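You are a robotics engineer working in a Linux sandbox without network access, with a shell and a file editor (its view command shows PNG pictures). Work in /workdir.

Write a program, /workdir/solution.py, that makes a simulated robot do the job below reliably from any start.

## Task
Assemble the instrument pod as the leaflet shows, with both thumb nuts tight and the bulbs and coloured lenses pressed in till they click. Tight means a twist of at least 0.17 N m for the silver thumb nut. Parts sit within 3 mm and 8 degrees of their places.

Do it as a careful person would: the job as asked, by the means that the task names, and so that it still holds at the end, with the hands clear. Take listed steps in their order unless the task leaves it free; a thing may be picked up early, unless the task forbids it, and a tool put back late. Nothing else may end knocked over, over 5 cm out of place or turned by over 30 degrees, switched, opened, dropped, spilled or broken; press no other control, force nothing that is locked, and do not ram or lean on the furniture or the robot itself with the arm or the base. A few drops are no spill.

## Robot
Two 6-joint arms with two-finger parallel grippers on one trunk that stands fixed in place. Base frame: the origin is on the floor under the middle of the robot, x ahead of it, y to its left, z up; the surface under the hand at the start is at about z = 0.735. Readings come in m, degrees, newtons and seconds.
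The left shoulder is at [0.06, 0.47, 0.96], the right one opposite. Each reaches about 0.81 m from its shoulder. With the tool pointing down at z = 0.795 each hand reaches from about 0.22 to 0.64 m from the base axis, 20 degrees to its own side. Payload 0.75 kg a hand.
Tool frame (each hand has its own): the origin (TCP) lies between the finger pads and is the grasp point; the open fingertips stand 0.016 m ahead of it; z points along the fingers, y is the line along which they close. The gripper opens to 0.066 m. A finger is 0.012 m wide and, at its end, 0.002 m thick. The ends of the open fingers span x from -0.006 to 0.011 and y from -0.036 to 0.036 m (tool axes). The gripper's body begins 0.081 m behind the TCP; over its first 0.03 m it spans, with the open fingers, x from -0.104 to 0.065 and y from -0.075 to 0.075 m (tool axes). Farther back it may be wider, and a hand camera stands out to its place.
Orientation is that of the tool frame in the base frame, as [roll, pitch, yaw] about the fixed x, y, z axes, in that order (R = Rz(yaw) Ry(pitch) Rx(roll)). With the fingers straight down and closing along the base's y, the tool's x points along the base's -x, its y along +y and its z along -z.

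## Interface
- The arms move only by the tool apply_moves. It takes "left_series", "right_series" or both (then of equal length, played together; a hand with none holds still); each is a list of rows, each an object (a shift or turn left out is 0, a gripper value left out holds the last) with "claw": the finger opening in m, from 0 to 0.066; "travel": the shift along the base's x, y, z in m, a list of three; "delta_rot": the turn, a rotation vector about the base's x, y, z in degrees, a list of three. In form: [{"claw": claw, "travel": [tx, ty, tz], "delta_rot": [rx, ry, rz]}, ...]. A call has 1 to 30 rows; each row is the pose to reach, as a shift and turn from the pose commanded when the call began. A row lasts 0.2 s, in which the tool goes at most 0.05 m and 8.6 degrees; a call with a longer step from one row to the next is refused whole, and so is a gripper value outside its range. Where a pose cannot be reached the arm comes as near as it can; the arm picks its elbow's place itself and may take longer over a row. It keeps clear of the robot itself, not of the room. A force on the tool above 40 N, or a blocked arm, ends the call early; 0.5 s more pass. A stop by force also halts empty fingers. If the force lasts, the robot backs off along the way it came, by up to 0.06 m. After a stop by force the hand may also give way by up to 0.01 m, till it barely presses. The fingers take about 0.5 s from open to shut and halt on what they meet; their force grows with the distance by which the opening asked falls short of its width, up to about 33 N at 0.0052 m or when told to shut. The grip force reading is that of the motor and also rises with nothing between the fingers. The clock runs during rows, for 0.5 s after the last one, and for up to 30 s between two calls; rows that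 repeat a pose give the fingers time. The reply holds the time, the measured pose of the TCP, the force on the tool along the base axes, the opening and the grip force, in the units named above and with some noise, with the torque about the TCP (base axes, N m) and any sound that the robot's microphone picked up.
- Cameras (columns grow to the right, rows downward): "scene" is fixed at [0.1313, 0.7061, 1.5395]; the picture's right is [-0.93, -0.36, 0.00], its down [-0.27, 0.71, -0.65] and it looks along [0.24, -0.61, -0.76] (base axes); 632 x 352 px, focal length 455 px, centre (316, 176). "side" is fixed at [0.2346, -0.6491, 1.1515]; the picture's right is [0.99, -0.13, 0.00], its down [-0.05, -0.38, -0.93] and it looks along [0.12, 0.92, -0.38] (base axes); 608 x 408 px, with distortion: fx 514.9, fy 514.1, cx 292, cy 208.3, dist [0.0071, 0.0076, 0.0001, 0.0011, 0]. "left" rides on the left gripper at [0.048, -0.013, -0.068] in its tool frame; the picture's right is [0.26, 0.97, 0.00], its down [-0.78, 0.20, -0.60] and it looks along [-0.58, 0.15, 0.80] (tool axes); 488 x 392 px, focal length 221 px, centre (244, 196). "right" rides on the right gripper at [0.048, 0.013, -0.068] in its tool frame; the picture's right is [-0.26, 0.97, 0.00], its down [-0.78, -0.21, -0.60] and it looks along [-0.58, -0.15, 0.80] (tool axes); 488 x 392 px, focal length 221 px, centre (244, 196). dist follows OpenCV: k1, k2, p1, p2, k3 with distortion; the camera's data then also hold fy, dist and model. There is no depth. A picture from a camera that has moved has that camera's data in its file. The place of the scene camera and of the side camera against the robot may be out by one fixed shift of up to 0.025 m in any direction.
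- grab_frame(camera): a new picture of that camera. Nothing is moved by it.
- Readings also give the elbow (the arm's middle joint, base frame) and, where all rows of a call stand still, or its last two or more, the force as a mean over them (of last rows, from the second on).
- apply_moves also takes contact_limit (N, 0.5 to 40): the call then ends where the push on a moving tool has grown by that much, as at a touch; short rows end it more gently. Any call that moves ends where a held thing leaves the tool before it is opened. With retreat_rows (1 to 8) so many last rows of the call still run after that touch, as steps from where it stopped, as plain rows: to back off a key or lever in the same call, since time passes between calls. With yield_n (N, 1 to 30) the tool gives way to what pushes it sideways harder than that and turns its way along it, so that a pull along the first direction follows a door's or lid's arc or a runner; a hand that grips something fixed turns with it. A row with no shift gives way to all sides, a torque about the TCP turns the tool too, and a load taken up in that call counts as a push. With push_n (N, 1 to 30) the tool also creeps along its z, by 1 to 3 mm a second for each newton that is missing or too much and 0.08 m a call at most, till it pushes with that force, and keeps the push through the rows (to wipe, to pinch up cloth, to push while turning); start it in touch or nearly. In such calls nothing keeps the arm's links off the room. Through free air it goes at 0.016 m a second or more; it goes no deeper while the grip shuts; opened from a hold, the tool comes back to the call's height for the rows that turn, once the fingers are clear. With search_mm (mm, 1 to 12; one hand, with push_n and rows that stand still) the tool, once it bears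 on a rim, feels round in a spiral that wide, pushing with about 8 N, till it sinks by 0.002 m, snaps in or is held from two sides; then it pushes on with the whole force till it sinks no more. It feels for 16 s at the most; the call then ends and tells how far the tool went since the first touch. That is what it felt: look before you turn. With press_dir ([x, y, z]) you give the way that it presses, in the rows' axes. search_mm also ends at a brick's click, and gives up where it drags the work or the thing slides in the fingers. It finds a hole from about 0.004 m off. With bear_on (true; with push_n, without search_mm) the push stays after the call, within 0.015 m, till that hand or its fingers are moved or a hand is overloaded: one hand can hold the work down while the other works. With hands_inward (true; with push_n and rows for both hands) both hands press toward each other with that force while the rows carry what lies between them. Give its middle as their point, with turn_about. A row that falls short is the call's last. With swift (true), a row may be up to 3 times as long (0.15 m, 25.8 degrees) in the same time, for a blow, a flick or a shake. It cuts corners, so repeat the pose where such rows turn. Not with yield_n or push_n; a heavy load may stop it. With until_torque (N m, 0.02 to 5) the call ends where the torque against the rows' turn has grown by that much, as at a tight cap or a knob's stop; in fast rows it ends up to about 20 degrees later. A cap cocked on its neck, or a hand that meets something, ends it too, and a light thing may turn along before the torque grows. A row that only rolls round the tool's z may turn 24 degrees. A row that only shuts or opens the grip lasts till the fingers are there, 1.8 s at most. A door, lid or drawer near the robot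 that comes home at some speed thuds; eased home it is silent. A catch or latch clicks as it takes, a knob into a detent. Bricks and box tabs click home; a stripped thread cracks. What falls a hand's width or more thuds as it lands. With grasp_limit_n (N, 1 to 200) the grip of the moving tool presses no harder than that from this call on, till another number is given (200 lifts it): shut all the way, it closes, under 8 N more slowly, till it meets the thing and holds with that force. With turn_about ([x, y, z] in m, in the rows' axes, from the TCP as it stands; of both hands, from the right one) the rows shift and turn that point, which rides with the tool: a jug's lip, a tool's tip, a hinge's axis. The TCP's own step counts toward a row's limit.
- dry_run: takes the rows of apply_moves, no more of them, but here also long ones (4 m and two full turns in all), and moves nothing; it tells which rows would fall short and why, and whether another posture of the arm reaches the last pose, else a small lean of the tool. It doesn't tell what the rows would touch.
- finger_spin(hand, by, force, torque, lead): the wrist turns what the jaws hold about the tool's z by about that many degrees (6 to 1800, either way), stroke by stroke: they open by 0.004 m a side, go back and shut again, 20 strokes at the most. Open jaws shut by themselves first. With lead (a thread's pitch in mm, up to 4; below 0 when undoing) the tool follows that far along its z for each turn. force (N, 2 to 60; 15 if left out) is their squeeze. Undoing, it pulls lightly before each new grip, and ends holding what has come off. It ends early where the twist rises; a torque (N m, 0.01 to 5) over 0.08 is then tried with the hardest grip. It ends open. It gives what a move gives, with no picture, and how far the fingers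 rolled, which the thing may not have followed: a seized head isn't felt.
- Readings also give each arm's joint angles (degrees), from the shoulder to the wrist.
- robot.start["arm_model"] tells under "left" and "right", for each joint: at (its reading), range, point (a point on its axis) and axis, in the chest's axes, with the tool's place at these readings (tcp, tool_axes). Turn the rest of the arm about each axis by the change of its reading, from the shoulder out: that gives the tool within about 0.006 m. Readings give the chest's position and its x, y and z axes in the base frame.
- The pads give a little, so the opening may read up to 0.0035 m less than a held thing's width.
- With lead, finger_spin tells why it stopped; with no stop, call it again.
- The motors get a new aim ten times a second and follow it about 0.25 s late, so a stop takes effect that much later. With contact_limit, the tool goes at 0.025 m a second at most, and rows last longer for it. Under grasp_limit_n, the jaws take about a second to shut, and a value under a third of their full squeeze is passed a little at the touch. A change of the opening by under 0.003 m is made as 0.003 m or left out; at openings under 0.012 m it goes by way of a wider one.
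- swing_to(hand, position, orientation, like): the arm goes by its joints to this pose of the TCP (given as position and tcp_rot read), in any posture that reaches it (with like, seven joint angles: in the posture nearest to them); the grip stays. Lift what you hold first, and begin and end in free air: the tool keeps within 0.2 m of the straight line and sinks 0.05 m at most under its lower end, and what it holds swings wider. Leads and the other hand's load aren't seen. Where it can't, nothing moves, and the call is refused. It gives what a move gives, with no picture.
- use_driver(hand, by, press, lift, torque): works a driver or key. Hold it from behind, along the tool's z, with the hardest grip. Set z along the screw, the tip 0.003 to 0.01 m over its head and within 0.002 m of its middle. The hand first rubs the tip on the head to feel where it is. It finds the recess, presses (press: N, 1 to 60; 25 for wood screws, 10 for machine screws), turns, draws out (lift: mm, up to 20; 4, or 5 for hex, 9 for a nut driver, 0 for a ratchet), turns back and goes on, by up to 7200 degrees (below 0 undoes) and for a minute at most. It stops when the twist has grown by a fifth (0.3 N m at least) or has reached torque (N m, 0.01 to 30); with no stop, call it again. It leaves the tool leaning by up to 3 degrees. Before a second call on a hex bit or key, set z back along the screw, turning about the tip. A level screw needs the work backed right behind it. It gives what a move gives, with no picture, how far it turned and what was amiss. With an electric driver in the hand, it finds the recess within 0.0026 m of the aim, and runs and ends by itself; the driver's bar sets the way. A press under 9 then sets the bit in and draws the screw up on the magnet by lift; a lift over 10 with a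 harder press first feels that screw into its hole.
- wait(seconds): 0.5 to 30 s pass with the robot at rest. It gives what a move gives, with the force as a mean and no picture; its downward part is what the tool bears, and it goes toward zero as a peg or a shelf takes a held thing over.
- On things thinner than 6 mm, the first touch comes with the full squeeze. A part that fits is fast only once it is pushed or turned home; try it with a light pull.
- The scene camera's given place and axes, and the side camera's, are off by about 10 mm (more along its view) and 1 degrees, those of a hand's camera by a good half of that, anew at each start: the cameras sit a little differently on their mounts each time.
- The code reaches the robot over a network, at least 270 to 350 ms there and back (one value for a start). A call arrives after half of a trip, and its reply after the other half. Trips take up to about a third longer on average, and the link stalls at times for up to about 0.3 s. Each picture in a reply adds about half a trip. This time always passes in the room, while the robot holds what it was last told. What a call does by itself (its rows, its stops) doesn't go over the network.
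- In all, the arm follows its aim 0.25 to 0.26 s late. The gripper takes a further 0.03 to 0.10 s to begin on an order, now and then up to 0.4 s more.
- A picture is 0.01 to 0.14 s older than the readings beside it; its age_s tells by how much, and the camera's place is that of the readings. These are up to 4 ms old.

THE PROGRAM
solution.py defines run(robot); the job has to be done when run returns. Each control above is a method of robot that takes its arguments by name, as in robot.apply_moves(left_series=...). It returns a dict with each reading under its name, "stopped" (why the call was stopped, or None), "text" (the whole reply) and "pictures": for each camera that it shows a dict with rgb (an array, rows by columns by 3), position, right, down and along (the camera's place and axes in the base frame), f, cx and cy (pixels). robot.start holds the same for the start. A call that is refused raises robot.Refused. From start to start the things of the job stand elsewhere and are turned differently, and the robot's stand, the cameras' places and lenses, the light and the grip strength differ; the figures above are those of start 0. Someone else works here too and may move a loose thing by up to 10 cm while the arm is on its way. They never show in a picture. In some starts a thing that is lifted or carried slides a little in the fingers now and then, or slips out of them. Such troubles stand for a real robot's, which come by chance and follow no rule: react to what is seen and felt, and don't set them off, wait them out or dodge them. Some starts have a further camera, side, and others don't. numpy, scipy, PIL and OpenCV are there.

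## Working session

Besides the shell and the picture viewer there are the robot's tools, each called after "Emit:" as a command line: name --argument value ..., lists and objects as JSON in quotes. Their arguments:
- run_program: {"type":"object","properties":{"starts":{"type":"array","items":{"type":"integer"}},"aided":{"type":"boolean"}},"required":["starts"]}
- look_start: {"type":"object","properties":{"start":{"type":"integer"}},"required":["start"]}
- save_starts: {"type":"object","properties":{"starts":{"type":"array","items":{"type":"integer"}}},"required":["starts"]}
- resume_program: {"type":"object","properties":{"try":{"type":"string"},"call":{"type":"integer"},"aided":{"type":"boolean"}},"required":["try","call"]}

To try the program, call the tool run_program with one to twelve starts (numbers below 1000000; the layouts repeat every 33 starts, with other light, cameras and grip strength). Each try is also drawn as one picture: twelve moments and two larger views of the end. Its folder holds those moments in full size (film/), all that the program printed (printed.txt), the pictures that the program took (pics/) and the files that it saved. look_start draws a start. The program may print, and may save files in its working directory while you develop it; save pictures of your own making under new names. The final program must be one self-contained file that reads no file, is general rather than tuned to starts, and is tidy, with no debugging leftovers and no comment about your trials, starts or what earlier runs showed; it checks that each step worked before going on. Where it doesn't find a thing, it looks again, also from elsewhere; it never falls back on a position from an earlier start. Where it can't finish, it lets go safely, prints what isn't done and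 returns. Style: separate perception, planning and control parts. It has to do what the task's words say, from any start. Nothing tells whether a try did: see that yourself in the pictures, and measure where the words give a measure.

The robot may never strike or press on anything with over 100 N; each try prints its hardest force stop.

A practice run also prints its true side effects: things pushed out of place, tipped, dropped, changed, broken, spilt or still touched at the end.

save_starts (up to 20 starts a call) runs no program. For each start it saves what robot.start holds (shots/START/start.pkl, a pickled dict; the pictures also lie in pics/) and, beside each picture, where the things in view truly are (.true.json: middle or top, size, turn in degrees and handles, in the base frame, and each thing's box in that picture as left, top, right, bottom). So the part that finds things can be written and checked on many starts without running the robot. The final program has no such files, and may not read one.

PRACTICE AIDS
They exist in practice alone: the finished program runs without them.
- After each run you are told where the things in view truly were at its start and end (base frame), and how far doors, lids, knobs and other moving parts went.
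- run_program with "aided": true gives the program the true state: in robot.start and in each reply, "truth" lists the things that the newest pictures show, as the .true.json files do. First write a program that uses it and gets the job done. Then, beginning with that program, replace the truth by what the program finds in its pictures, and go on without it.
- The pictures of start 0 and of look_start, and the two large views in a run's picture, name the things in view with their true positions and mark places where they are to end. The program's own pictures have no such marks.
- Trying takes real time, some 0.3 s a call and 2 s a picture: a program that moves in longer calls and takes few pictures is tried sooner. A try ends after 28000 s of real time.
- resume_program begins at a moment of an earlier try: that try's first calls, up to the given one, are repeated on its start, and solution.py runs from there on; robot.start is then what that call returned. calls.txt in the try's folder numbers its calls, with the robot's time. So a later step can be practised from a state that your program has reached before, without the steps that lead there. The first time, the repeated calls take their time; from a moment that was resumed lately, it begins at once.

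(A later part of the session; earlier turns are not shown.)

```bash
cd /workdir && cat src/f_planning.py m5.py
```

```text
# ======================================================================================
# Planning: room for the hand
# ======================================================================================

HAND_BODY = [box_corners((-28, 34), (-76, 76), (-112, -70)), box_corners((20, 66), (-28, 28), (-92, -60)),
             box_corners((-106, -20), (-24, 24), (-152, -98)), box_corners((-36, 36), (-36, 36), (-235, -110))]
BODY_FACES = [faces(corners) for corners in HAND_BODY]
FINGER_FACES = faces(FINGER_HULL * MM)
HAND_BALLS = np.array([(3, 35, 10, 8), (3, -35, 10, 8), (3, 42, -30, 24), (3, -42, -30, 24), (3, 45, -90, 34),
                       (3, -45, -90, 34), (45, 0, -78, 36), (-78, 0, -125, 34), (0, 0, -140, 40), (0, 0, -190, 40)]) * MM
STAND_EDGE = np.array([0.17, 0.833])
ARM_GAP = 0.02


def wall(outline, bottom, top):
    """Points (m) on an upright wall that follows an outline (mm)."""
    return np.vstack([np.c_[outline[0], np.full(len(outline[0]), z)] for z in np.arange(top, bottom, -9.0)]) * MM


def lattice(x, y, z, step):
    return np.array(list(itertools.product(*(np.arange(a, b + 1, step) for a, b in (x, y, z))))) * MM


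def fixed_obstacles():
    """The racks, the board's edge, and the room taken by the leaflet and the things at the table's ends."""
    leaflet = lattice((0, 0), (-330, 330), (20, 280), 22)
    leaflet[:, 0] = 0.215 + 0.5 * leaflet[:, 2]
    racks = [wall(rounded_box(x, y, *RACK_HALF, 1, 3), 2, 10) for x, y, _ in RACKS]
    return np.vstack([*racks, wall(rounded_box(*BOARD, 1, 3), -1, 0), leaflet,
                      lattice((60, 330), (440, 530), (40, 130), 30), lattice((200, 350), (-510, -420), (20, 110), 30)])


FIXED_OBSTACLES = fixed_obstacles()


def clearance(poses, opening, obstacles):
    """Least distance of the fingers and of the hand's body from the obstacles or the floor, for each pose."""
    poses = np.asarray(poses).reshape(-1, 4, 4)
    result = np.zeros((2, len(poses)))
    middles = poses[:, :3, 3] - 0.1 * poses[:, :3, 2]
    near = np.all((obstacles > middles.min(0) - 0.17) & (obstacles < middles.max(0) + 0.17), 1)
    points = np.c_[obstacles[near], np.ones(near.sum())].astype(np.float32).T
    for k, T in enumerate(poses):
        local = inv(T).astype(np.float32) @ points
        local = local[:, (abs(local[0] + 0.02) < 0.11) & (abs(local[1]) < 0.1) & (abs(local[2] + 0.1) < 0.14)]
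        body = min((F @ local).max(0).min(initial=1) for F in BODY_FACES)
        local[1] = abs(local[1]) - opening / 2
        fingers = (FINGER_FACES @ local).max(0).min(initial=1)
        for row, (room, corners) in enumerate(((fingers, finger_corners(opening)), (body, HAND_BODY))):
            corners = carry(T, np.vstack(corners))
            result[row, k] = min(room, (corners[:, 2] - floor_height(corners)).min())
    return result


def arm_balls(hand, q):
    """The middles of balls round the hand and the forearm, in the robot's frame."""
    frames = joint_frames(hand, q)
    elbow, wrist, tool = frames[2][..., None, :3, 3], frames[3][..., None, :3, 3], frames[-1]
    return np.concatenate([HAND_BALLS[:, :3] @ np.swapaxes(tool[..., :3, :3], -1, -2) + tool[..., None, :3, 3],
                           wrist + (elbow - wrist) * np.linspace(0.2, 1, 5)[:, None]], -2)


def arms_apart(balls, others):
    """For each posture of one arm, its least distance from the other arm in any of its postures."""
    radii = np.r_[HAND_BALLS[:, 3], [0.05] * 5]
    distances = cdist(balls.reshape(-1, 3), others.reshape(-1, 3)) - np.resize(radii, others.size // 3)
    return (distances.min(1).reshape(balls.shape[:-1]) - radii).min(-1)


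def body_room(hand, q):
    """Distance of the hand from the robot's stand and from the arm's own base, beyond what the robot demands."""
    points = arm_balls(hand, q)[..., :len(HAND_BALLS), :]
    beyond = points[..., ::2] - STAND_EDGE
    stand = np.linalg.norm(np.maximum(beyond, 0), axis=-1) + np.minimum(beyond.max(-1), 0) - 12 * MM
    around = points - shoulder(hand)
    around[..., 2] = np.maximum(around[..., 2] - 0.05, 0)
    return (np.minimum(stand, np.linalg.norm(around, axis=-1) - 0.112) - HAND_BALLS[:, 3]).min(-1)


def strain(calibration, q):
    """How awkward postures are: near a limit, the straight elbow or wrist, or the robot. Inf if impossible."""
    margin = np.minimum(q - JOINT_LIMITS[:, 0], JOINT_LIMITS[:, 1] - q).min(-1)
    stretch, bend, room = q[..., 2], abs(calibration.wrist_bend(q)), body_room(calibration.hand, q)
    cost = (ramp(margin, 25 * DEG, 4 * DEG) ** 2 + 3 * ramp(stretch, 55 * DEG, 22 * DEG) ** 2
            + 3 * ramp(bend, 35 * DEG, 10 * DEG) ** 2 + 2 * ramp(room, 0.025, 0) ** 2)
    return np.where((margin > 4 * DEG) & (stretch > 22 * DEG) & (bend > 10 * DEG) & (room > 0), cost, np.inf)


def postures(calibration, poses, lift=0.0):
    """For each pose the easier of the arm's two postures, and its strain there and on a lift from there."""
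    options = []
    for bend in (1, -1):
        q = [calibration.joints(shift(h * Z) @ poses, bend) for h in sorted({0.0, lift})]
        steady = abs(q[-1] - q[0]).max(-1) < 45 * DEG
        cost = np.max([strain(calibration, p) for p in q], 0) + 0.3 * ramp(abs(q[0][..., 3]), 60 * DEG, 170 * DEG)
        options.append((q[0], np.where(steady, cost, np.inf)))
    (q_a, cost_a), (q_b, cost_b) = options
    return np.where((cost_a <= cost_b)[..., None], q_a, q_b), np.minimum(cost_a, cost_b)


def heading_to(calibration, point):
    d = point - calibration.shoulder()
    return np.arctan2(d[1], d[0])


def viewpoints(calibration, start, target, distance, yaw, tilt, opening, load):
    """Postures, the best first, in which the camera sees the target clear of the fingers.

    The yaw is counted from the arm's own heading to the target.
    """
    yaws, tilts = (a.ravel() * DEG for a in np.meshgrid(np.arange(-40, 41, 10), np.arange(-30, 31, 5)))
    spot = carry(calibration.mount(), distance * unit(np.array([0, -0.36, 1])))
    poses = tool_pose(target, heading_to(calibration, target) + yaw + yaws, tilt + tilts) @ shift(-spot)
    poses = shift(np.maximum(SAFE_HEIGHT - lowest(poses, opening, load), 0)[:, None] * Z) @ poses
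    q, cost = postures(calibration, poses)
    cost = 0.3 * cost + (yaws / (25 * DEG)) ** 2 + (tilts / (15 * DEG)) ** 2 + 0.2 * np.nan_to_num(abs(q - start).max(1))
    order = np.argsort(cost)[:25]
    return q[order[np.isfinite(cost[order])]]


def lowest(poses, opening, load):
    """Height of the lowest point of the hand and its load (corners in the tool frame)."""
    corners = np.vstack([*finger_corners(opening), *HAND_BODY, load])
    return (poses[..., 2, :3] @ corners.T).min(-1) + poses[..., 2, 3]


def overhead(pose, opening, load):
    """The pose straight above the given one at which the hand and its load pass over everything."""
    return shift(max(SAFE_HEIGHT - lowest(pose, opening, load), 0) * Z) @ pose


def with_crossings(stops):
    """Adds two stops wherever the wrist passes through straight, between which only the wrist bends."""
    result = stops[:1]
    for a, b in zip(stops, stops[1:]):
        if a[4] * b[4] < 0:
            middle = a + (b - a) * a[4] / (a[4] - b[4])
            result += [middle + np.sign(q[4]) * 4 * DEG * np.eye(6)[4] for q in (a, b)]
        result.append(b)
    return result


def route(calibration, start, goal, opening, load, other_arm):
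    """Joint waypoints between which the hand and its load stay in free air; None if there are none."""
    floor = min(SAFE_HEIGHT, *lowest(calibration.tool(np.array([start, goal])), opening, load)) - 4 * MM
    for retreat in (0, 0.15, 0.3, 0.6, 1):
        ends = [q + retreat * (TUCKED - q) * (0, 1, 1, 0, 0, 0) for q in (start, goal)]
        stops = [start, *ends, goal] if retreat else [start, goal]
        stops = with_crossings(stops) if len(load) else stops
        path = np.vstack([np.linspace(a, b, 2 + int(abs(b - a).max() / (6 * DEG))) for a, b in zip(stops, stops[1:])])
        poses, room = calibration.tool(path), body_room(calibration.hand, path)
        apart = arms_apart(arm_balls(calibration.hand, path), other_arm)
        if (lowest(poses, opening, load).min() >= floor and room.min() >= min(room[0], 0)
                and apart.min() >= min(apart[0], ARM_GAP) and clearance(poses, opening, TALL_OBSTACLES).min() > 0.012):
            return stops[1:]
    return None


# ======================================================================================
# Planning: which hand takes a part how, and where it is set down on the way if need be
# ======================================================================================

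FINGERTIPS = np.array([3.6, 0, 15.6]) * MM
SAFE_HEIGHT = 0.068
TUCKED = np.array([0, -15, 110, 0, 0, 0]) * DEG
TALL_OBSTACLES = FIXED_OBSTACLES[FIXED_OBSTACLES[:, 2] > 0.015]
SPINS = turn(2, np.arange(0, 360, 15) * DEG)
APPROACH = 0.07


@dataclass
class Handling:
    """The ways to hold a kind of part, their costs where it is fitted, and how it can rest on a level top."""
    grips: np.ndarray
    fitting: np.ndarray
    width: float
    rests: list
    weight: float


def grip_at(point, bite, azimuth=0, pitch=0, offset=FINGERTIPS[0]):
    """The tool's pose in a part's frame when the fingertips reach past a point by the bite (mm, degrees)."""
    fingertips = np.array([offset, 0, FINGERTIPS[2] - bite * MM])
    return tool_pose(np.array(point) * MM, azimuth * DEG, pitch * DEG) @ shift(-fingertips)


def handling(point, bite, width, rests, weight, azimuths, pitches, steepest):
    """At the pod the camera should look down on the part, which it does at a negative pitch."""
    azimuth, pitch = (a.ravel() for a in np.meshgrid(azimuths, pitches))
    fitting = np.where(abs(pitch) <= steepest, 0.3 * ((pitch + 15) / 45) ** 2 + 2 * ramp(pitch, 0, 30), np.inf)
    return Handling(grip_at(point, bite, azimuth, pitch), fitting, width * MM, rests, weight)


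def peg_handling(kind):
    return handling((0, 0, 14.5), 2, 2 * kind.radius / MM, [kind.lying], 0.05, [0], np.arange(-150, 151, 7.5), 55)


def gauge_handling(kind, bite, weight):
    return handling((0, 0, 26), bite, 2 * kind.radius / MM, [np.eye(4)], weight, np.arange(0, 360, 15),
                    np.arange(-45, 46, 15), 45)


HANDLING = {
    **{kind: peg_handling(kind) for kind in (BULB, *LENSES.values())},
    GAUGES[0]: gauge_handling(GAUGES[0], 7, 1.0),
    GAUGES[1]: gauge_handling(GAUGES[1], 11, 0.5),
    NUT: handling((0, 0, 8), 3.5, 24.5, [np.eye(4), NUT.lying], 0.3, [0], np.arange(-180, 180, 7.5), 45),
    FASCIA: handling((*BAR[:2], 25), 3, 2 * BAR[3], [np.eye(4)], 1.0, [0, 180], np.arange(-45, 46, 7.5), 45),
}


def pod_skin():
    studs = [wall(circle(x, y, r, 8), bottom, top) for x, y in STUDS for r, bottom, top in ((3, 30, 50), (6, 5, 30))]
    rings = [wall(circle(0, y, outer - 1, 50), 11, 11.7) for y, _, outer in GAUGE_RINGS]
    sockets = [wall(circle(x, y, 7, 14), 10, SOCKET_TOP) for x, y in SOCKETS]
    rim = [wall(rounded_box(0, 0, 43 - d, 112 - d, 27 - d, 3), bottom, POD_RIM) for d, bottom in ((0, 2), (3, 17))]
    return np.vstack([*studs, *rings, *sockets, *rim, lattice((-36, 36), (-100, 100), (3, 3), 6)])


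POD_SKIN = pod_skin()


def obstacles_for(scene, part):
    """Points on everything but the given part."""
    return np.vstack([FIXED_OBSTACLES, carry(scene.pod, POD_SKIN),
                      *(carry(p.pose, p.kind.skin) for p in scene.parts if p is not part)])


def roomy_opening(tool, width, obstacles, lift=APPROACH):
    """The opening with which the hand best comes down to a pose and leaves it, and the cost of the tightness."""
    poses = shift(np.outer((0, 0.15, 0.4, 1), lift * Z)) @ tool
    best = (np.inf, None)
    for spare, cost in ((12 * MM, 0), (8 * MM, 0.3), (5 * MM, 1.2)):
        opening = min(width + spare, MAX_OPENING)
        if cost < best[0]:
            fingers, body = clearance(poses, opening, obstacles).min(1)
            if fingers > 0.2 * MM and body > 3 * MM:
                best = min(best, (cost + 2 * ramp(fingers, 1.2 * MM, 0) + ramp(body, 10 * MM, 0), opening))
    return best


class Sites:
    """The costs of having each hand, with each grip, at some poses of a part."""

    def __init__(self, calibrations, kind, poses, obstacles):
        self.width, self.obstacles, self.poses = HANDLING[kind].width, obstacles, poses
        self.spun = poses[:, None] @ (SPINS[:1] if kind.keyed else SPINS)
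        self.tools = self.spun[:, None] @ HANDLING[kind].grips[None, :, None]
        roll, tilt = abs(self.tools[..., 2, 1]), np.arccos(np.clip(-self.tools[..., 2, 2], -1, 1))
        usable = (roll < max(0.1, roll.min() + 0.01)) & (tilt < 61 * DEG)
        self.costs = np.full((len(calibrations), *usable.shape), np.inf)
        for cost, calibration in zip(self.costs, calibrations):
            cost[usable] = postures(calibration, self.tools[usable], APPROACH)[1] + 0.4 * tilt[usable] ** 2
        self.openings = {}

    def best(self):
        """Costs by hand, pose and grip."""
        return self.costs.min(-1)

    def confirm(self, hand, pose, grip):
        """Adds the cost of tightness to the best spin; says whether that had been done already."""
        key = (pose, grip, self.costs[hand, pose, grip].argmin())
        if key in self.openings:
            return True
        cost, self.openings[key] = roomy_opening(self.tools[key], self.width, self.obstacles)
        self.costs[(slice(None), *key)] += cost
        return False

    def choice(self, hand, pose, grip):
        """The part's pose, spun to suit the grip, and the opening."""
        spin = self.costs[hand, pose, grip].argmin()
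        return self.spun[pose, spin], self.openings[pose, grip, spin]


def resting_places(kind, obstacles):
    """Poses in which a part can be set down in the open."""
    low = cKDTree(obstacles[obstacles[:, 2] > TABLE_Z][:, :2])
    spots = lattice((-100, 140), (-260, 260), (0, 0), 30)
    poses = np.array([level(p, yaw) @ rest for rest in HANDLING[kind].rests for p in spots
                      for yaw in np.arange(0, 360, 30) * DEG])
    footprint = kind.skin[::max(1, len(kind.skin) // 150)]
    points = footprint @ np.swapaxes(poses[:, :3, :3], 1, 2) + poses[:, None, :3, 3]
    room = low.query(points[..., :2], distance_upper_bound=0.05)[0].min(1)
    return poses[room > 0.012], ramp(room[room > 0.012], 0.03, 0.012)


@dataclass
class Transfer:
    """One carry of a part: the hand and the grip by index, the part's poses and the openings at both ends."""
    hand: int
    grip: int
    start: np.ndarray
    opening: float
    goal: np.ndarray
    release: float
    final: bool
    cost: float


def plan_transfer(calibrations, kind, pose, seat, obstacles, bias=0.0, held=False):
    """The first carry of the cheapest chain that brings a part to its seat, with up to two stops on the way.

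    bias adds to the cost of the first hand and grip; for a part that is held already it is their whole cost.
    """
    stop_cost, grips = 1.5, HANDLING[kind].grips
    start, finish = (Sites(calibrations, kind, T[None], obstacles) for T in (pose, seat))
    rests = None
    while True:
        values, stops = [finish.best()[:, 0] + HANDLING[kind].fitting], []
        for _ in range(2 if rests else 0):
            resting = rests.best()
            onward = (resting + values[-1][:, None]).transpose(1, 0, 2).reshape(len(rests.poses), -1)
            via = resting + (onward.min(1) + crowding + stop_cost)[:, None]
            stops.append((via.argmin(1), onward.argmin(1)))
            values.append(via.min(1))
        total = (0 if held else start.best()[:, 0]) + bias + np.array(values)
        legs, hand, grip = np.unravel_index(total.argmin(), total.shape)
        if total.min() > stop_cost + 1 and rests is None:
            places, crowding = resting_places(kind, obstacles)
            rests = Sites(calibrations, kind, places, obstacles)
            continue
        if not np.isfinite(total.min()):
            raise Failed(f"no way was found to bring the {kind.name} to its place")
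        chain, holder = [(start, hand, 0, grip)], (hand, grip)
        for place_for, holder_for in reversed(stops[:legs]):
            place = place_for[holder]
            chain.append((rests, holder[0], place, holder[1]))
            holder = divmod(holder_for[place], len(grips))
            chain.append((rests, holder[0], place, holder[1]))
        chain.append((finish, holder[0], 0, holder[1]))
        if all([sites.confirm(*key) for sites, *key in chain[held:]]):
            first = (pose, None) if held else start.choice(*chain[0][1:])
            return Transfer(hand, grip, *first, *chain[1][0].choice(*chain[1][1:]), legs == 0, total.min())


# ======================================================================================
# Planning: pressing with shut fingers, and turning a nut while the other hand holds the pod down
# ======================================================================================

TURNING_OPENING = 0.036
BRACE_SPOTS = np.array([(x * side, y, COVER) for side in (1, -1) for x, y in (
    (22, 92), (30, 78), (35, 20), (30, -30), (31, -53), (28, -75), (22, -92))]) * MM


def plan_press(calibration, spots, spot_costs, other_arm, obstacles):
    """The cost and the best pose in which shut fingers press down on one of some spots, clear of the other arm."""
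    index, yaws, tilts = (a.ravel() for a in np.meshgrid(np.arange(len(spots)), np.arange(-90, 91, 15) * DEG,
                                                         np.arange(-45, 46, 7.5) * DEG))
    lower_edge = FINGERTIPS + np.clip(tilts / (15 * DEG), -1, 1)[:, None] * 4.5 * MM * X
    poses = tool_pose(spots[index], heading_to(calibration, spots[0]) + yaws, tilts) @ shift(-lower_edge)
    q, cost = postures(calibration, poses, 0.035)
    usable = np.flatnonzero(np.isfinite(cost + spot_costs[index]))
    if len(usable):
        apart = arms_apart(arm_balls(calibration.hand, q[usable]), other_arm)
        cost = (cost + spot_costs[index] + tilts ** 2 + 0.1 * yaws ** 2)[usable]
        cost += np.where(apart > ARM_GAP + 5 * MM, 3 * ramp(apart, 0.06, ARM_GAP) ** 2, np.inf)
        raised = obstacles[obstacles[:, 2] > spots[0, 2] + 2 * MM]
        for k in np.argsort(cost)[:min(60, np.isfinite(cost).sum())]:
            pose = poses[usable[k]]
            if clearance(pose, 0, raised)[0, 0] > 3 * MM and clearance(pose, 0, obstacles)[1, 0] > 8 * MM:
                return cost[k], pose
    return np.inf, None


@dataclass
class Teamwork:
    """The hand that turns a nut, by index, its lean and half its stroke (degrees), and the other hand's pose."""
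    hand: int
    lean: float
    half: float
    brace: np.ndarray = None

    def stroke(self, calibration, nut, count=28, span=None):
        """The tool's poses along a clockwise stroke about the nut's axis, or along its first degrees."""
        yaws = self.half - np.linspace(0, span or 2 * self.half, count)
        grip = grip_at((0, 0, 10), 3.5, 0, self.lean, FINGERTIPS[0] * ramp(self.lean, 0, 30))
        return level(nut, heading_to(calibration, nut) + yaws * DEG) @ grip


def plan_teamwork(calibrations, pod, nut, obstacles):
    """The best way for the two hands to tighten the nut at a place. A hand that leans reaches farther."""
    options = []
    for hand, lean, half in itertools.product(range(2), (0, 15, 22, 30, 38, 45), (108, 80, 60, 45, 30)):
        team, worker = Teamwork(hand, lean, half), calibrations[hand]
        poses = team.stroke(worker, nut, 11)
        q = worker.joints(poses, 1)
        cost = max(strain(worker, q).max(), strain(worker, worker.joints(shift(0.03 * Z) @ poses[0], 1)))
        options.append((cost + lean / 15 + 60 / half, team, poses, q))
    spots = carry(pod, BRACE_SPOTS)
    lever = np.linalg.norm(spots - nut, axis=1)
    for cost, team, poses, q in sorted(options, key=lambda option: option[0]):
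        if np.isfinite(cost) and clearance(poses, TURNING_OPENING, obstacles)[1].min() > 6 * MM:
            helper, balls = calibrations[1 - team.hand], arm_balls(calibrations[team.hand].hand, q)
            spot_costs = np.where(lever > 0.06, 3 * ramp(lever, 0.17, 0.05), np.inf)
            team.brace = plan_press(helper, spots, spot_costs, balls, obstacles)[1]
            if team.brace is not None:
                return team
    raise Failed("the hands cannot both get to the pod")
from dv import *
import time,truth,sys
t0=time.time()
def scene_of(s):
    th=truth.things(s)
    b=[t for t in th if 'board' in t['name']][0];W=inv(level([*b['centre'][:2],.745],(b['yaw']+90)*DEG)@shift([-.02,0,0]))
    cals=[]
    for h in SIDE:
        c=Calibration(h,np.eye(4),W);cals.append(c)
    sc=Scene()
    for t in th:
        n=t['name'];K=BULB if 'bulb' in n else NUT if 'nut' in n else FASCIA if 'fascia' in n else GAUGES[0] if 'speed' in n else GAUGES[1] if 'fuel' in n else LENSES[n.split()[0]] if 'lens' in n else None
        if not K: continue
        yaw=t['yaw']*DEG+yaw_of(W)+(90*DEG if K.keyed else 180*DEG if 'lens' in n else 0)
        sc.parts.append(Part(K,level(carry(W,t['centre']),yaw)@turn(1,t['tilt']*DEG*(not K.keyed))@shift(-K.middle)))
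    return sc,cals
def seats():
    return [(BULB,shift([x*MM,y*MM,.0045])) for x,y in SOCKETS]+[(k,shift([0,r[0]*MM,.003])) for k,r in zip(GAUGES,GAUGE_RINGS)]+[(FASCIA,shift([0,0,.018]))]+[(NUT,shift([0,y*MM,.0412])) for x,y in STUDS]+[(LENSES[c],shift([x*MM,-.008,.04])) for c,(x,_) in COLLARS.items()]
if __name__=='__main__':
  for s in map(int,sys.argv[1:]):
    sc,cals=scene_of(s);out=[];t0=time.time()
    for K,seat in seats():
        p=[p for p in sc.parts if p.kind is K and p.seat is None][0];o=K.name[:4]+':'
        for leg in range(4):
            try: tr=plan_transfer(cals,K,p.pose,seat,obstacles_for(sc,p))
            except Failed: o+='FAIL';break
            o+='LR'[tr.hand]+'%.0f/%.0f(%.1f)'%(*[np.arccos(np.clip(-(T@HANDLING[K].grips[tr.grip])[2,2],-1,1))/DEG*np.sign(-(T@HANDLING[K].grips[tr.grip])[2,0]+1e-6) for T in(tr.start,tr.goal)],tr.cost);p.pose=tr.goal
            if tr.final: break
        p.seat=seat;p.pose=seat;out.append(o)
    print(s,'%.0fs'%(time.time()-t0),*out,flush=True)
```

```bash
cd /workdir && cat src/e_parts.py
```

```text
# ======================================================================================
# Perception: the loose parts. A part's frame has its origin at the end that goes in first and its
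# z along its axis; a gauge's x points to its key.
# ======================================================================================

WOOD = np.array([170.0, 138, 98])


def excess(rgb, channel):
    """How far one colour channel stands above the two others."""
    return (rgb[..., channel] - np.delete(rgb, channel, -1).max(-1)) / (rgb[..., channel] + 20)


def neutral(rgb):
    return ramp(abs(warmth(rgb) - 0.045), 0.16, 0.09) * ramp(excess(rgb, 1), 0.15, 0.05)


TINTS = {
    "red": lambda rgb: ramp(excess(rgb, 0), 0.33, 0.48),
    "green": lambda rgb: ramp(excess(rgb, 1), 0.12, 0.28),
    "blue": lambda rgb: ramp(excess(rgb, 2), 0.22, 0.33),
    "brass": lambda rgb: ramp((rgb[..., 1] - rgb[..., 2]) / (rgb[..., 1] + 20), 0.32, 0.45),
    "teal": lambda rgb: ramp((rgb[..., 1] - rgb[..., 0]) / (rgb[..., 1] + 20), 0.27, 0.4) * ramp(excess(rgb, 2), 0.14, 0.07),
    "grey": lambda rgb: neutral(rgb) * ramp(rgb @ LIGHT, 30, 70),
    "pale": lambda rgb: neutral(rgb) * ramp(rgb.min(-1), 95, 135),
    "black": lambda rgb: ramp(rgb.max(-1), 105, 80) * ramp(abs(warmth(rgb)), 0.2, 0.12),
}


@dataclass
class Solid:
    """A convex piece of a part."""
    corners: np.ndarray
    tint: str = None
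    planes: np.ndarray = None

    def __post_init__(self):
        if self.planes is None:
            self.planes = faces(self.corners)

    def moved(self, T):
        return Solid(carry(T, self.corners), self.tint, self.planes @ inv(T))

    def hides(self, points, eye):
        """Whether the solid lies between each point and the eye."""
        height = points @ self.planes[:, :3].T + self.planes[:, 3] + 0.05 * MM
        rate = (eye - points) @ self.planes[:, :3].T
        t = -height / np.where(abs(rate) < 1e-9, 1e-9, rate)
        return np.where(rate < 0, t, 0).max(1) < np.where(rate >= 0, t, 1).min(1)

    def skin(self, step):
        """Points spread over the surface."""
        points = []
        for a, b, c in self.corners[ConvexHull(self.corners).simplices]:
            n = int(max(np.linalg.norm(b - a), np.linalg.norm(c - a), np.linalg.norm(c - b)) / step * 1.5) + 1
            u, v = np.triu_indices(n + 1)
            points.append(a + np.outer(u / n, b - a) + np.outer((v - u) / n, c - a))
        points = np.vstack(points)
        return points[np.unique(np.round(points / step), axis=0, return_index=True)[1]]


def slab(tint, *layers):
    """A solid from outlines (mm), each given with its height."""
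    return Solid(np.vstack([np.c_[outline[0], np.full(len(outline[0]), z)] for z, outline in layers]) * MM, tint)


def lathe(tint, *profile):
    """A round solid from its profile of (height, radius) in mm."""
    return slab(tint, *((z, circle(0, 0, r * 1.003, 32)) for z, r in profile))


def finger_solids(opening):
    return [Solid(corners) for corners in finger_corners(opening)]


def unscreened(view, edges, screens):
    for screen in screens:
        edges = edges.only(~screen.hides(edges.points, view.eye))
    return edges


def outline_edges(view, solid, others, alike, reach):
    """A solid's outline as the camera sees it past the others, and not against those that look alike.

    Its contrast is taken from the picture.
    """
    ring = cv2.convexHull(view.project(solid.corners).astype(np.float32), returnPoints=False)[:, 0]
    corners = solid.corners[np.r_[ring, ring[0]]]
    run = np.r_[0, np.linalg.norm(np.diff(view.project(corners), axis=0), axis=1).cumsum()]
    at = np.linspace(0, run[-1], int(np.clip(run[-1] / 2, 12, 70)), endpoint=False) + 1e-3
    k = np.clip(np.searchsorted(run, at) - 1, 0, len(ring) - 1)
    along = corners[k + 1] - corners[k]
    points = corners[k] + along * ((at - run[k]) / np.maximum(run[k + 1] - run[k], 1e-6))[:, None]
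    normals = unit(np.cross(along, view.eye - points))
    depth = ((points - solid.corners.mean(0)) * normals).sum(1, keepdims=True)
    normals *= np.sign(depth)
    aside = (reach + 1) * view.local(points)[:, 2:] / view.focal
    within, beyond = points - normals * np.minimum(aside, abs(depth)), points + normals * aside
    inner, outer = view.colours(view.project(np.array([within, beyond])))
    hue = unit(inner + outer)
    mix = unit(inner - outer - 0.6 * hue * ((inner - outer) * hue).sum(1, keepdims=True))
    clear = np.ones(len(at), bool)
    for other in alike:
        clear &= ~other.hides(2 * (points + 0.5 * MM * normals) - view.eye, view.eye)
    return unscreened(view, Edges(points, unit(along), normals, mix, np.zeros(len(at))).only(clear), others)


@dataclass(eq=False)
class Kind:
    """What a part looks like: its solids, the tint by which it is spotted, and the marks on its top and bottom."""
    name: str
    tint: str
    solids: list
    marks: Edges = None
    under_marks: Edges = None
    needle: tuple = None
    outlined: bool = True
    banded: bool = False

    def __post_init__(self):
        self.corners = np.vstack([s.corners for s in self.solids])
        self.skin = np.vstack([s.skin(3.5 * MM) for s in self.solids])
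        self.hull = np.vstack([self.corners[::2], self.skin[::1 + len(self.skin) // 60]])
        self.height = self.corners[:, 2].max()
        self.radius = max(s.corners[:, 1].max() for s in self.solids)
        self.middle = self.height / 2 * Z
        self.keyed = self.needle is not None or not self.outlined
        self.lying = shift(self.radius * Z) @ turn(1, np.pi / 2) @ shift(-self.middle)

    @cached_property
    def probes(self):
        """A few points just under the surface of each solid."""
        step = max(self.radius, self.height / 2) / 3
        return [(s.tint, s.skin(step) - 0.6 * MM * unit(s.skin(step) - s.corners.mean(0))) for s in self.solids]

    def edges(self, view, pose, reach, screens=()):
        solids, parts = [s.moved(pose) for s in self.solids] if self.outlined else [], []
        for solid in solids:
            others = [s for s in solids if s is not solid]
            parts.append(outline_edges(view, solid, [*others, *screens], [] if self.banded else others, reach))
        for marks, up in ((self.marks, pose[:3, 2]), (self.under_marks, -pose[:3, 2])):
            if marks:
                marks = marks.moved(pose)
                rays = unit(view.eye - marks.points)
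                plain = (rays @ up > 0.3) & ((marks.facing <= 0) | ((rays * marks.normals).sum(1) > 0.3))
                parts.append(unscreened(view, marks.only(plain), screens))
        return joined(parts)

    def fit(self, views, pose, prior, reaches=(4, 3, 2, 2), screens=()):
        return fit_shape(views, lambda view, T, reach: self.edges(view, T, reach, screens), pose, prior, reaches,
                         self.middle)


def lens_kind(tint):
    return Kind(tint + " lens", tint, [lathe(tint, (0, 3.2), (1.5, 4.25), (7, 4.25)),
                                       lathe(tint, (7, 6.3), (14.5, 6.05), (16.7, 5.2), (17.8, 3.3))])


def gauge_kind(name, body, angle, length):
    needle = joined([line_edges((3, 0.6 * side, DIAL), (length, 0.6 * side, DIAL), side * Y, RED, length)
                     for side in (1, -1)])
    solids = [lathe("grey", (0, body), (28.8, body)), lathe("grey", (28.8, body + 2), (31.1, body + 2)),
              lathe("pale", (31.1, body - 2.9), (34.8, body - 2.9)),
              Solid(box_corners((body - 1, body + 4.3), (-3, 3), (5.5, 13.5)), "black")]
    hub = flat_edges(circle(0, 0, 1.9, 10), DIAL + 0.5, -LIGHT)
    return Kind(name, "pale", solids, needle.moved(turn(2, angle)) + hub, needle=(angle, length))


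DIAL = 33.8
BULB = Kind("bulb", "pale", [lathe("brass", (0, 2.3), (2, 3.7), (7.5, 3.75)), lathe("grey", (7.5, 6), (15.6, 6)),
                             lathe("pale", (16.4, 5), (23.5, 5), (26.7, 2.8))], banded=True)
LENSES = {tint: lens_kind(tint) for tint in COLLARS}
NUT = Kind("thumb nut", "pale", [lathe("grey", (0, 8.7), (2.2, 8.7)), lathe("grey", (2.2, 12), (11.9, 12))],
           flat_edges(circle(0, 0, 12, 30), 11.9, LIGHT, 1) + flat_edges(circle(0, 0, 3.1, 20), 11.9, -LIGHT),
           flat_edges(circle(0, 0, 3.1, 20), 0, -LIGHT))
GAUGES = (gauge_kind("speedometer", 26.9, 125 * DEG, 19), gauge_kind("fuel gauge", 17.8, 60 * DEG, 11))
FASCIA = Kind("fascia", "teal", [slab("teal", *((z, rounded_box(*POD_OUTLINE, 8)) for z in (0, FASCIA_TOP))),
                                 slab("black", *((z, rounded_box(*BAR, 4, 20)) for z in (FASCIA_TOP, BAR_TOP)))],
              FASCIA_EDGES, outlined=False)


@dataclass(eq=False)
class Part:
    """A part, its pose, whether it rests level, and its pose in the pod's frame once it has been fitted."""
    kind: Kind
    pose: np.ndarray
    steady: bool = True
    seat: np.ndarray = None

    @property
    def middle(self):
        return carry(self.pose, self.kind.middle)

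    @property
    def solids(self):
        return [s.moved(self.pose) for s in self.kind.solids]


# ======================================================================================
# Perception: finding the parts
# ======================================================================================

WORK_AREA = Grid((-0.21, 0.245), (-0.43, 0.43), 0.002)


def masked(view, solids):
    return View(view.rgb, view.focal, view.centre, view.pose, view.hidden | silhouette(view, [s.corners for s in solids], 1))


def spots(views, kind, count):
    """The likeliest places of a kind of part: where its tint stands out from what is around."""
    large = kind.radius > 0.015
    image = mosaic(views, WORK_AREA, 0.028 if large else 0.003, lambda rgb: TINTS[kind.tint](rgb)[..., None])[..., 0]
    width = (0.55 * kind.radius if large else 0.005) / WORK_AREA.step
    score = cv2.GaussianBlur(image, (0, 0), width) - cv2.GaussianBlur(image, (0, 0), 2.5 * width)
    found = []
    while len(found) < count and score.max() > 0.05:
        row, column = np.unravel_index(score.argmax(), score.shape)
        cv2.circle(score, (int(column), int(row)), int(3.5 * width), 0, -1)
        found.append(np.r_[WORK_AREA.place(row, column), 0])
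    return found


def best_views(views, point, count):
    """The views that show a place most sharply and in full."""
    ring = point + np.c_[circle(0, 0, 0.015, 8)[0], np.zeros(8)]
    rays = np.array([v.eye - point for v in views])
    merit = [v.sees(ring).mean() ** 3 for v in views] * np.maximum(unit(rays)[:, 2] - 0.4, 0) / (rays ** 2).sum(1)
    return [views[k] for k in np.argsort(-merit)[:count] if merit[k] > 0.1 * merit.max()]


def attitudes(kind):
    """The turns in which a part may lie, and whether each is one in which it rests on a level top."""
    if kind.keyed:
        tilts = {0: True, 9: False, 17: False, 90: True}
    elif kind is NUT:
        tilts = {0: True, 90: True, 180: True, **{t: False for t in (25, 50, 68, 112, 130, 155)}}
    else:
        tilts = {90: True, 180: True, 0: True, 65: False, 115: False}
    turns = [(turn(2, yaw * DEG) @ turn(1, tilt * DEG), steady) for tilt, steady in tilts.items()
             for yaw in (range(0, 360, 15 if steady else 30) if tilt % 180 else [0])]
    return np.array([T for T, _ in turns]), np.array([steady for _, steady in turns])


def tint_share(views, kind, poses):
    """For each pose, how much of the part falls on the right tints in the pictures."""
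    totals, counts = np.zeros((2, len(kind.probes), len(poses)))
    for total, count, (tint, probes) in zip(totals, counts, kind.probes):
        points = probes @ np.swapaxes(poses[:, :3, :3], 1, 2) + poses[:, None, :3, 3]
        for view in views:
            seen = view.sees(points)
            total += (TINTS[tint](view.colours(view.project(points))) * seen).sum(1)
            count += 0.7 * seen.sum(1) + 0.3 * len(probes)
    return totals.sum(0) / counts.sum(0) * (1 if kind.keyed else ramp((totals / counts).min(0), -0.2, 0.3))


def isolation(views, kind, pose):
    """How little of the part's tint there is right around it in the pictures."""
    shares = []
    for view in views:
        inner, outer = (silhouette(view, [carry(pose, kind.corners)], grow) for grow in (2, 6))
        around = view.rgb[outer & ~inner & ~view.hidden]
        shares.append(TINTS[kind.tint](around).mean() if len(around) else 0)
    return ramp(np.mean(shares), 0.75, 0.1)


def needle_turn(views, kind, pose):
    """How far a gauge is turned about its axis from the given pose, by its red needle."""
    angle, length = kind.needle
    turns = np.arange(-180, 180, 2) * DEG
    rays = turn(2, angle + turns)[:, None, :3, 0] * np.linspace(3, length, 12)[:, None] + DIAL * Z
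    points = carry(pose, rays * MM)
    redness = sum((v.colours(v.project(points)) @ RED) * v.sees(points) for v in views)
    return turns[gaussian_filter1d(np.sort(redness)[:, :8].mean(1), 1, mode="wrap").argmax()]


def settled(kind, poses, floor):
    """The poses raised or lowered until the part just touches the floor."""
    points = kind.hull @ np.swapaxes(poses[:, :3, :3], 1, 2) + poses[:, None, :3, 3]
    return shift((floor(points) - points[..., 2]).max(1, keepdims=True) * Z) @ poses


def resting_prior(steady):
    return spread([4 * MM, 4 * MM, (0.1 if steady else 4) * MM], np.array([0.5, 0.5, 15]) * DEG if steady else 15 * DEG)


@dataclass
class Sighting:
    pose: np.ndarray
    steady: bool
    score: float


def refine(views, kind, pose, steady):
    """Fits a resting part's edges from a pose that is nearly right, and scores the result from 0 to 1."""
    if kind is FASCIA:
        fit = kind.fit(views, pose, resting_prior(steady), (10, 7, 5, 3, 2, 2))
        return Sighting(fit.pose, steady, fit.share - 0.05 * (not steady))
    fit = kind.fit(views, pose, resting_prior(steady), (6, 4, 3, 2, 2))
    if kind.needle:
        fit = kind.fit(views, fit.pose @ turn(2, needle_turn(views, kind, fit.pose)), resting_prior(steady))
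    score = np.sqrt(fit.share * tint_share(views, kind, fit.pose[None])[0]) * isolation(views, kind, fit.pose)
    return Sighting(fit.pose, steady, score - 0.05 * (not steady))


def recognise(views, kind, spot, floor, tries=4):
    """The pose near a spot in which a part best explains the pictures."""
    turns, steady = attitudes(kind)
    poses = shift(spot) @ turns @ shift(-kind.middle)
    for step in (max(4 * MM, kind.radius / 4), 1.5 * MM):
        moves = shift([(x, y, 0) for x in np.arange(-2, 3) * step for y in np.arange(-2, 3) * step])
        tried = settled(kind, (moves[None] @ poses[:, None]).reshape(-1, 4, 4), floor)
        shares = tint_share(views, kind, tried).reshape(len(poses), -1)
        poses, share = tried.reshape(len(poses), -1, 4, 4)[np.arange(len(poses)), shares.argmax(1)], shares.max(1)
    share, found = share - 0.04 * ~steady + (kind is NUT) * (abs(turns[:, 2, 2]) > 0.99), []
    while len(found) < tries and share.max() > 0.3:
        k = share.argmax()
        found.append(refine(views, kind, poses[k], steady[k]))
        alike = turns[:, :3, 2] @ turns[k, :3, 2] > np.cos((12 if kind.keyed else 35) * DEG)
        share[alike & (steady == steady[k])] = 0
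    return max(found, key=lambda s: s.score, default=Sighting(poses[0], True, 0))


def find_fascia(views):
    def pattern(p):
        d = box_distance(p, *POD_OUTLINE)
        holes = [np.hypot(p[..., 0], p[..., 1] - y * MM) < r * MM for y, r in FASCIA_HOLES]
        plate = (d < 0) & ~np.any([*holes, box_distance(p, *BAR) < 0], 0)
        return np.where(plate, 1.0, -1.0 * (d < 12))

    grid = Grid(WORK_AREA.x, WORK_AREA.y, 0.003)
    image = mosaic(views, grid, FASCIA_TOP * MM, lambda rgb: 2 * TINTS["teal"](rgb)[..., None] - 1)[..., 0]
    _, pose = best_placement(image, grid, pattern, 0.135, np.arange(0, 360, 4) * DEG)
    views = best_views(views, pose[:3, 3], 4) or views
    return max((refine(views, FASCIA, pose @ turn(2, yaw), steady) for yaw in (0, np.pi) for steady in (True, False)),
               key=lambda s: s.score)


def rough_pod(views, covered):
    """The pod's pose to within a few millimetres, by its dark back or by the fascia that covers it."""
    if covered:
        tint, height = "teal", COVER * MM
    else:
        tint, height = "black", 0.01
    grid = Grid((-0.16, 0.18), (-0.26, 0.26), 0.003)
    image = mosaic(views, grid, height, lambda rgb: 2 * TINTS[tint](rgb)[..., None] - 1)[..., 0]

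    def pattern(p):
        d = box_distance(p, *POD_OUTLINE)
        return np.where(d < 0, 1.0, -1.5 * (d < 15))

    return best_placement(image, grid, pattern, 0.135, np.arange(-45, 46, 3) * DEG)[1]


def find_parts(views, kind, count, floor):
    """Up to count parts of a kind, the surest first."""
    if kind is FASCIA:
        found = [find_fascia(views)]
    else:
        close = [(spot, best_views(views, spot, 3)) for spot in spots(views, kind, count + 5)]
        found = [recognise(near, kind, spot, floor, 4 if kind is NUT else 2) for spot, near in close if near]
    parts = []
    for sighting in sorted(found, key=lambda s: -s.score):
        part = Part(kind, sighting.pose, sighting.steady)
        if sighting.score > 0.45 and all(np.linalg.norm(part.middle - p.middle) > 1.6 * kind.radius for p in parts):
            parts.append(part)
    return parts[:count]


class Scene:
    """What is known of the pod and the parts."""
    POD_BOX = slab("black", *((z, rounded_box(*POD_OUTLINE, 8)) for z in (0, POD_RIM)))

    def __init__(self):
        self.pod = self.pod_as_seen = np.eye(4)
        self.parts = []

    def fitted(self, *kinds):
        return [p for p in self.parts if p.seat is not None and (not kinds or p.kind in kinds)]

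    def loose(self, *kinds):
        return [p for p in self.parts if p.seat is None and (not kinds or p.kind in kinds)]

    def floor_for(self, part=None):
        """A function that gives the height at which a part would come to rest over some points."""
        tops = [(shift(np.array([x, y, 0]) * MM), (0, 0, *RACK_HALF), 10) for x, y, _ in RACKS]
        tops.append((self.pod, POD_OUTLINE, POD_FLOOR))
        for other in (p for p in self.parts if p is not part):
            if other.kind is FASCIA:
                tops += [(other.pose, POD_OUTLINE, FASCIA_TOP), (other.pose, BAR, BAR_TOP)]
            elif other.kind in GAUGES and other.seat is not None:
                tops.append((other.pose, (0, 0, *[other.kind.radius / MM] * 3), other.kind.height / MM))

        def floor(points):
            height = floor_height(points)
            for pose, outline, top in tops:
                over = box_distance(carry(inv(pose), points), *outline) < -1
                height = np.where(over, np.maximum(height, pose[2, 3] + top * MM), height)
            return height

        return floor

    def pod_edges(self, view, pose, _=None):
        """The edges of the pod, or of the fascia on it, that the fitted parts don't hide from a camera."""
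        covers = self.fitted(FASCIA)
        edges = FASCIA_EDGES.moved(covers[0].seat) if covers else POD_EDGES
        screens = [s.moved(pose @ p.seat) for p in self.fitted(*((NUT, *LENSES.values()) if covers else ()))
                   for s in p.kind.solids]
        return unscreened(view, from_above(view, edges.moved(pose)), screens)

    def dials_in_place(self, view):
        """Checks the pod's place by the gauges' dials, all that shows of it through the holes of a held fascia."""
        if not self.fitted(*GAUGES):
            return True
        dials = joined([(p.kind.marks + flat_edges(circle(0, 0, p.kind.radius / MM - 5.2, 40), DIAL + 0.7, LIGHT))
                        .moved(p.seat) for p in self.fitted(*GAUGES)])
        fit = fit_shape([view], rigid(dials), self.pod, spread([5 * MM, 5 * MM, 0.3 * MM], 0.2 * DEG), (9, 6, 4, 3, 2))
        return fit.expected < 20 or (fit.share > 0.45 and np.linalg.norm(gap(self.pod, fit.pose)[:2]) < 6 * MM)

    def shows_pod(self, view):
        """How many of the pod's edge samples the view takes in."""
        return view.sees(self.pod_edges(view, self.pod).points).sum()

    def see_pod(self, views, guess=None):
        """Updates the pod's pose if the pictures show it. As seen, it carries the errors of the arm that saw it."""
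        prior = spread([5 * MM, 5 * MM, MM], [0.3 * DEG, 0.3 * DEG, 3 * DEG])
        fit = fit_shape(views, self.pod_edges, self.pod if guess is None else guess, prior, (12, 8, 6, 4, 3, 2, 2))
        if fit.share < 0.55 or fit.good < 30:
            return False
        self.pod, self.pod_as_seen = level([*fit.pose[:2, 3], 0], yaw_of(fit.pose)), fit.pose
        for part in self.fitted():
            part.pose = self.pod @ part.seat
        return True

    def take_stock(self, views, wanted, inside_pod=False):
        """Finds loose parts until there are as many of each kind as wanted, if the pictures show them."""
        known = [s for p in self.parts if not (inside_pod and p.kind is FASCIA) for s in p.solids]
        views = [masked(v, known + ([] if inside_pod else [self.POD_BOX.moved(self.pod)])) for v in views]
        for kind, count in wanted.items():
            missing = count - sum(p.kind is kind for p in self.parts)
            found = find_parts(views, kind, missing, self.floor_for()) if missing else []
            self.parts += found
            views = [masked(v, [s for p in found for s in p.solids]) for v in views] if found else views


def see_held(view, mount, held, grasped, opening):
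    """Fits a held part's pose in the tool frame. It may have slid between the fingers, or more rarely turned.

    One picture tells little of a small part's distance, which therefore stays near that at which it was grasped.
    """
    view, fingers = View(view.rgb, view.focal, view.centre, mount), finger_solids(opening)
    kind, spin = held.kind, np.r_[0, 0, 0, held.pose[:3, 2]] * 2 * DEG

    def fit(slide, metres, degrees, reaches):
        scatter = np.diag(np.r_[np.multiply(metres, MM), np.multiply(degrees, DEG)] ** 2) + np.outer(spin, spin)
        return kind.fit([view], shift(slide * MM) @ held.pose, np.linalg.inv(scatter), reaches, fingers)

    best = fit(0 * Z, (1.5, 0.5, 1), (0.3, 0.3, 0.3), (4, 3, 2, 2))
    if best.share < 0.8:
        far = (9, 7, 5, 4, 3, 2, 2)
        others = [(fit(slide, (4, 1, 4), (0.3, 0.3, 0.3), far), 0.08) for slide in (0 * Z, 4 * Z, 3 * X, -3 * X)]
        others.append((fit(0 * Z, (4, 1, 4), (3, 8, 3), far), 0.2))
        best = max((best, 0), *others, key=lambda option: option[0].share - option[1]
                   - 15 * np.linalg.norm(carry(option[0].pose, kind.middle) - held.middle))[0]
    middle = carry(best.pose, kind.middle)
    ray = unit(middle - view.eye)
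    doubt = 1 / (1 + (kind.radius / 0.012) ** 2)
    best.pose = shift(doubt * ((carry(grasped, kind.middle) - middle) @ ray) * ray) @ best.pose
    return best


def hidden_by_hand(view, opening, held):
    """Mask of what the fingers and the held part hide from a camera that is posed in the tool frame."""
    mask = silhouette(view, [solid.corners for solid in held.solids] if held else [], 4)
    if held and held.kind is FASCIA:
        holes = [np.c_[circle(0, y, r - 2.5, 24)[0], np.full(24, FASCIA_TOP)] * MM for y, r in FASCIA_HOLES]
        mask &= ~silhouette(view, [carry(held.pose, hole) for hole in holes])
    return mask | silhouette(view, finger_corners(opening), 4)


def stands_at(view, kind, pose):
    """Whether a bulb or a lens shows its tint where the pose puts its head. Highlights may cover half of it."""
    ring = circle(0, 0, 3.5, 12)[0] * MM
    points = carry(pose, np.vstack([np.c_[ring, np.full(12, kind.height - drop * MM)] for drop in (2.5, 7)]))[None]
    return (TINTS[kind.tint](view.colours(view.project(points))) * view.sees(points)).mean() > 0.45
```

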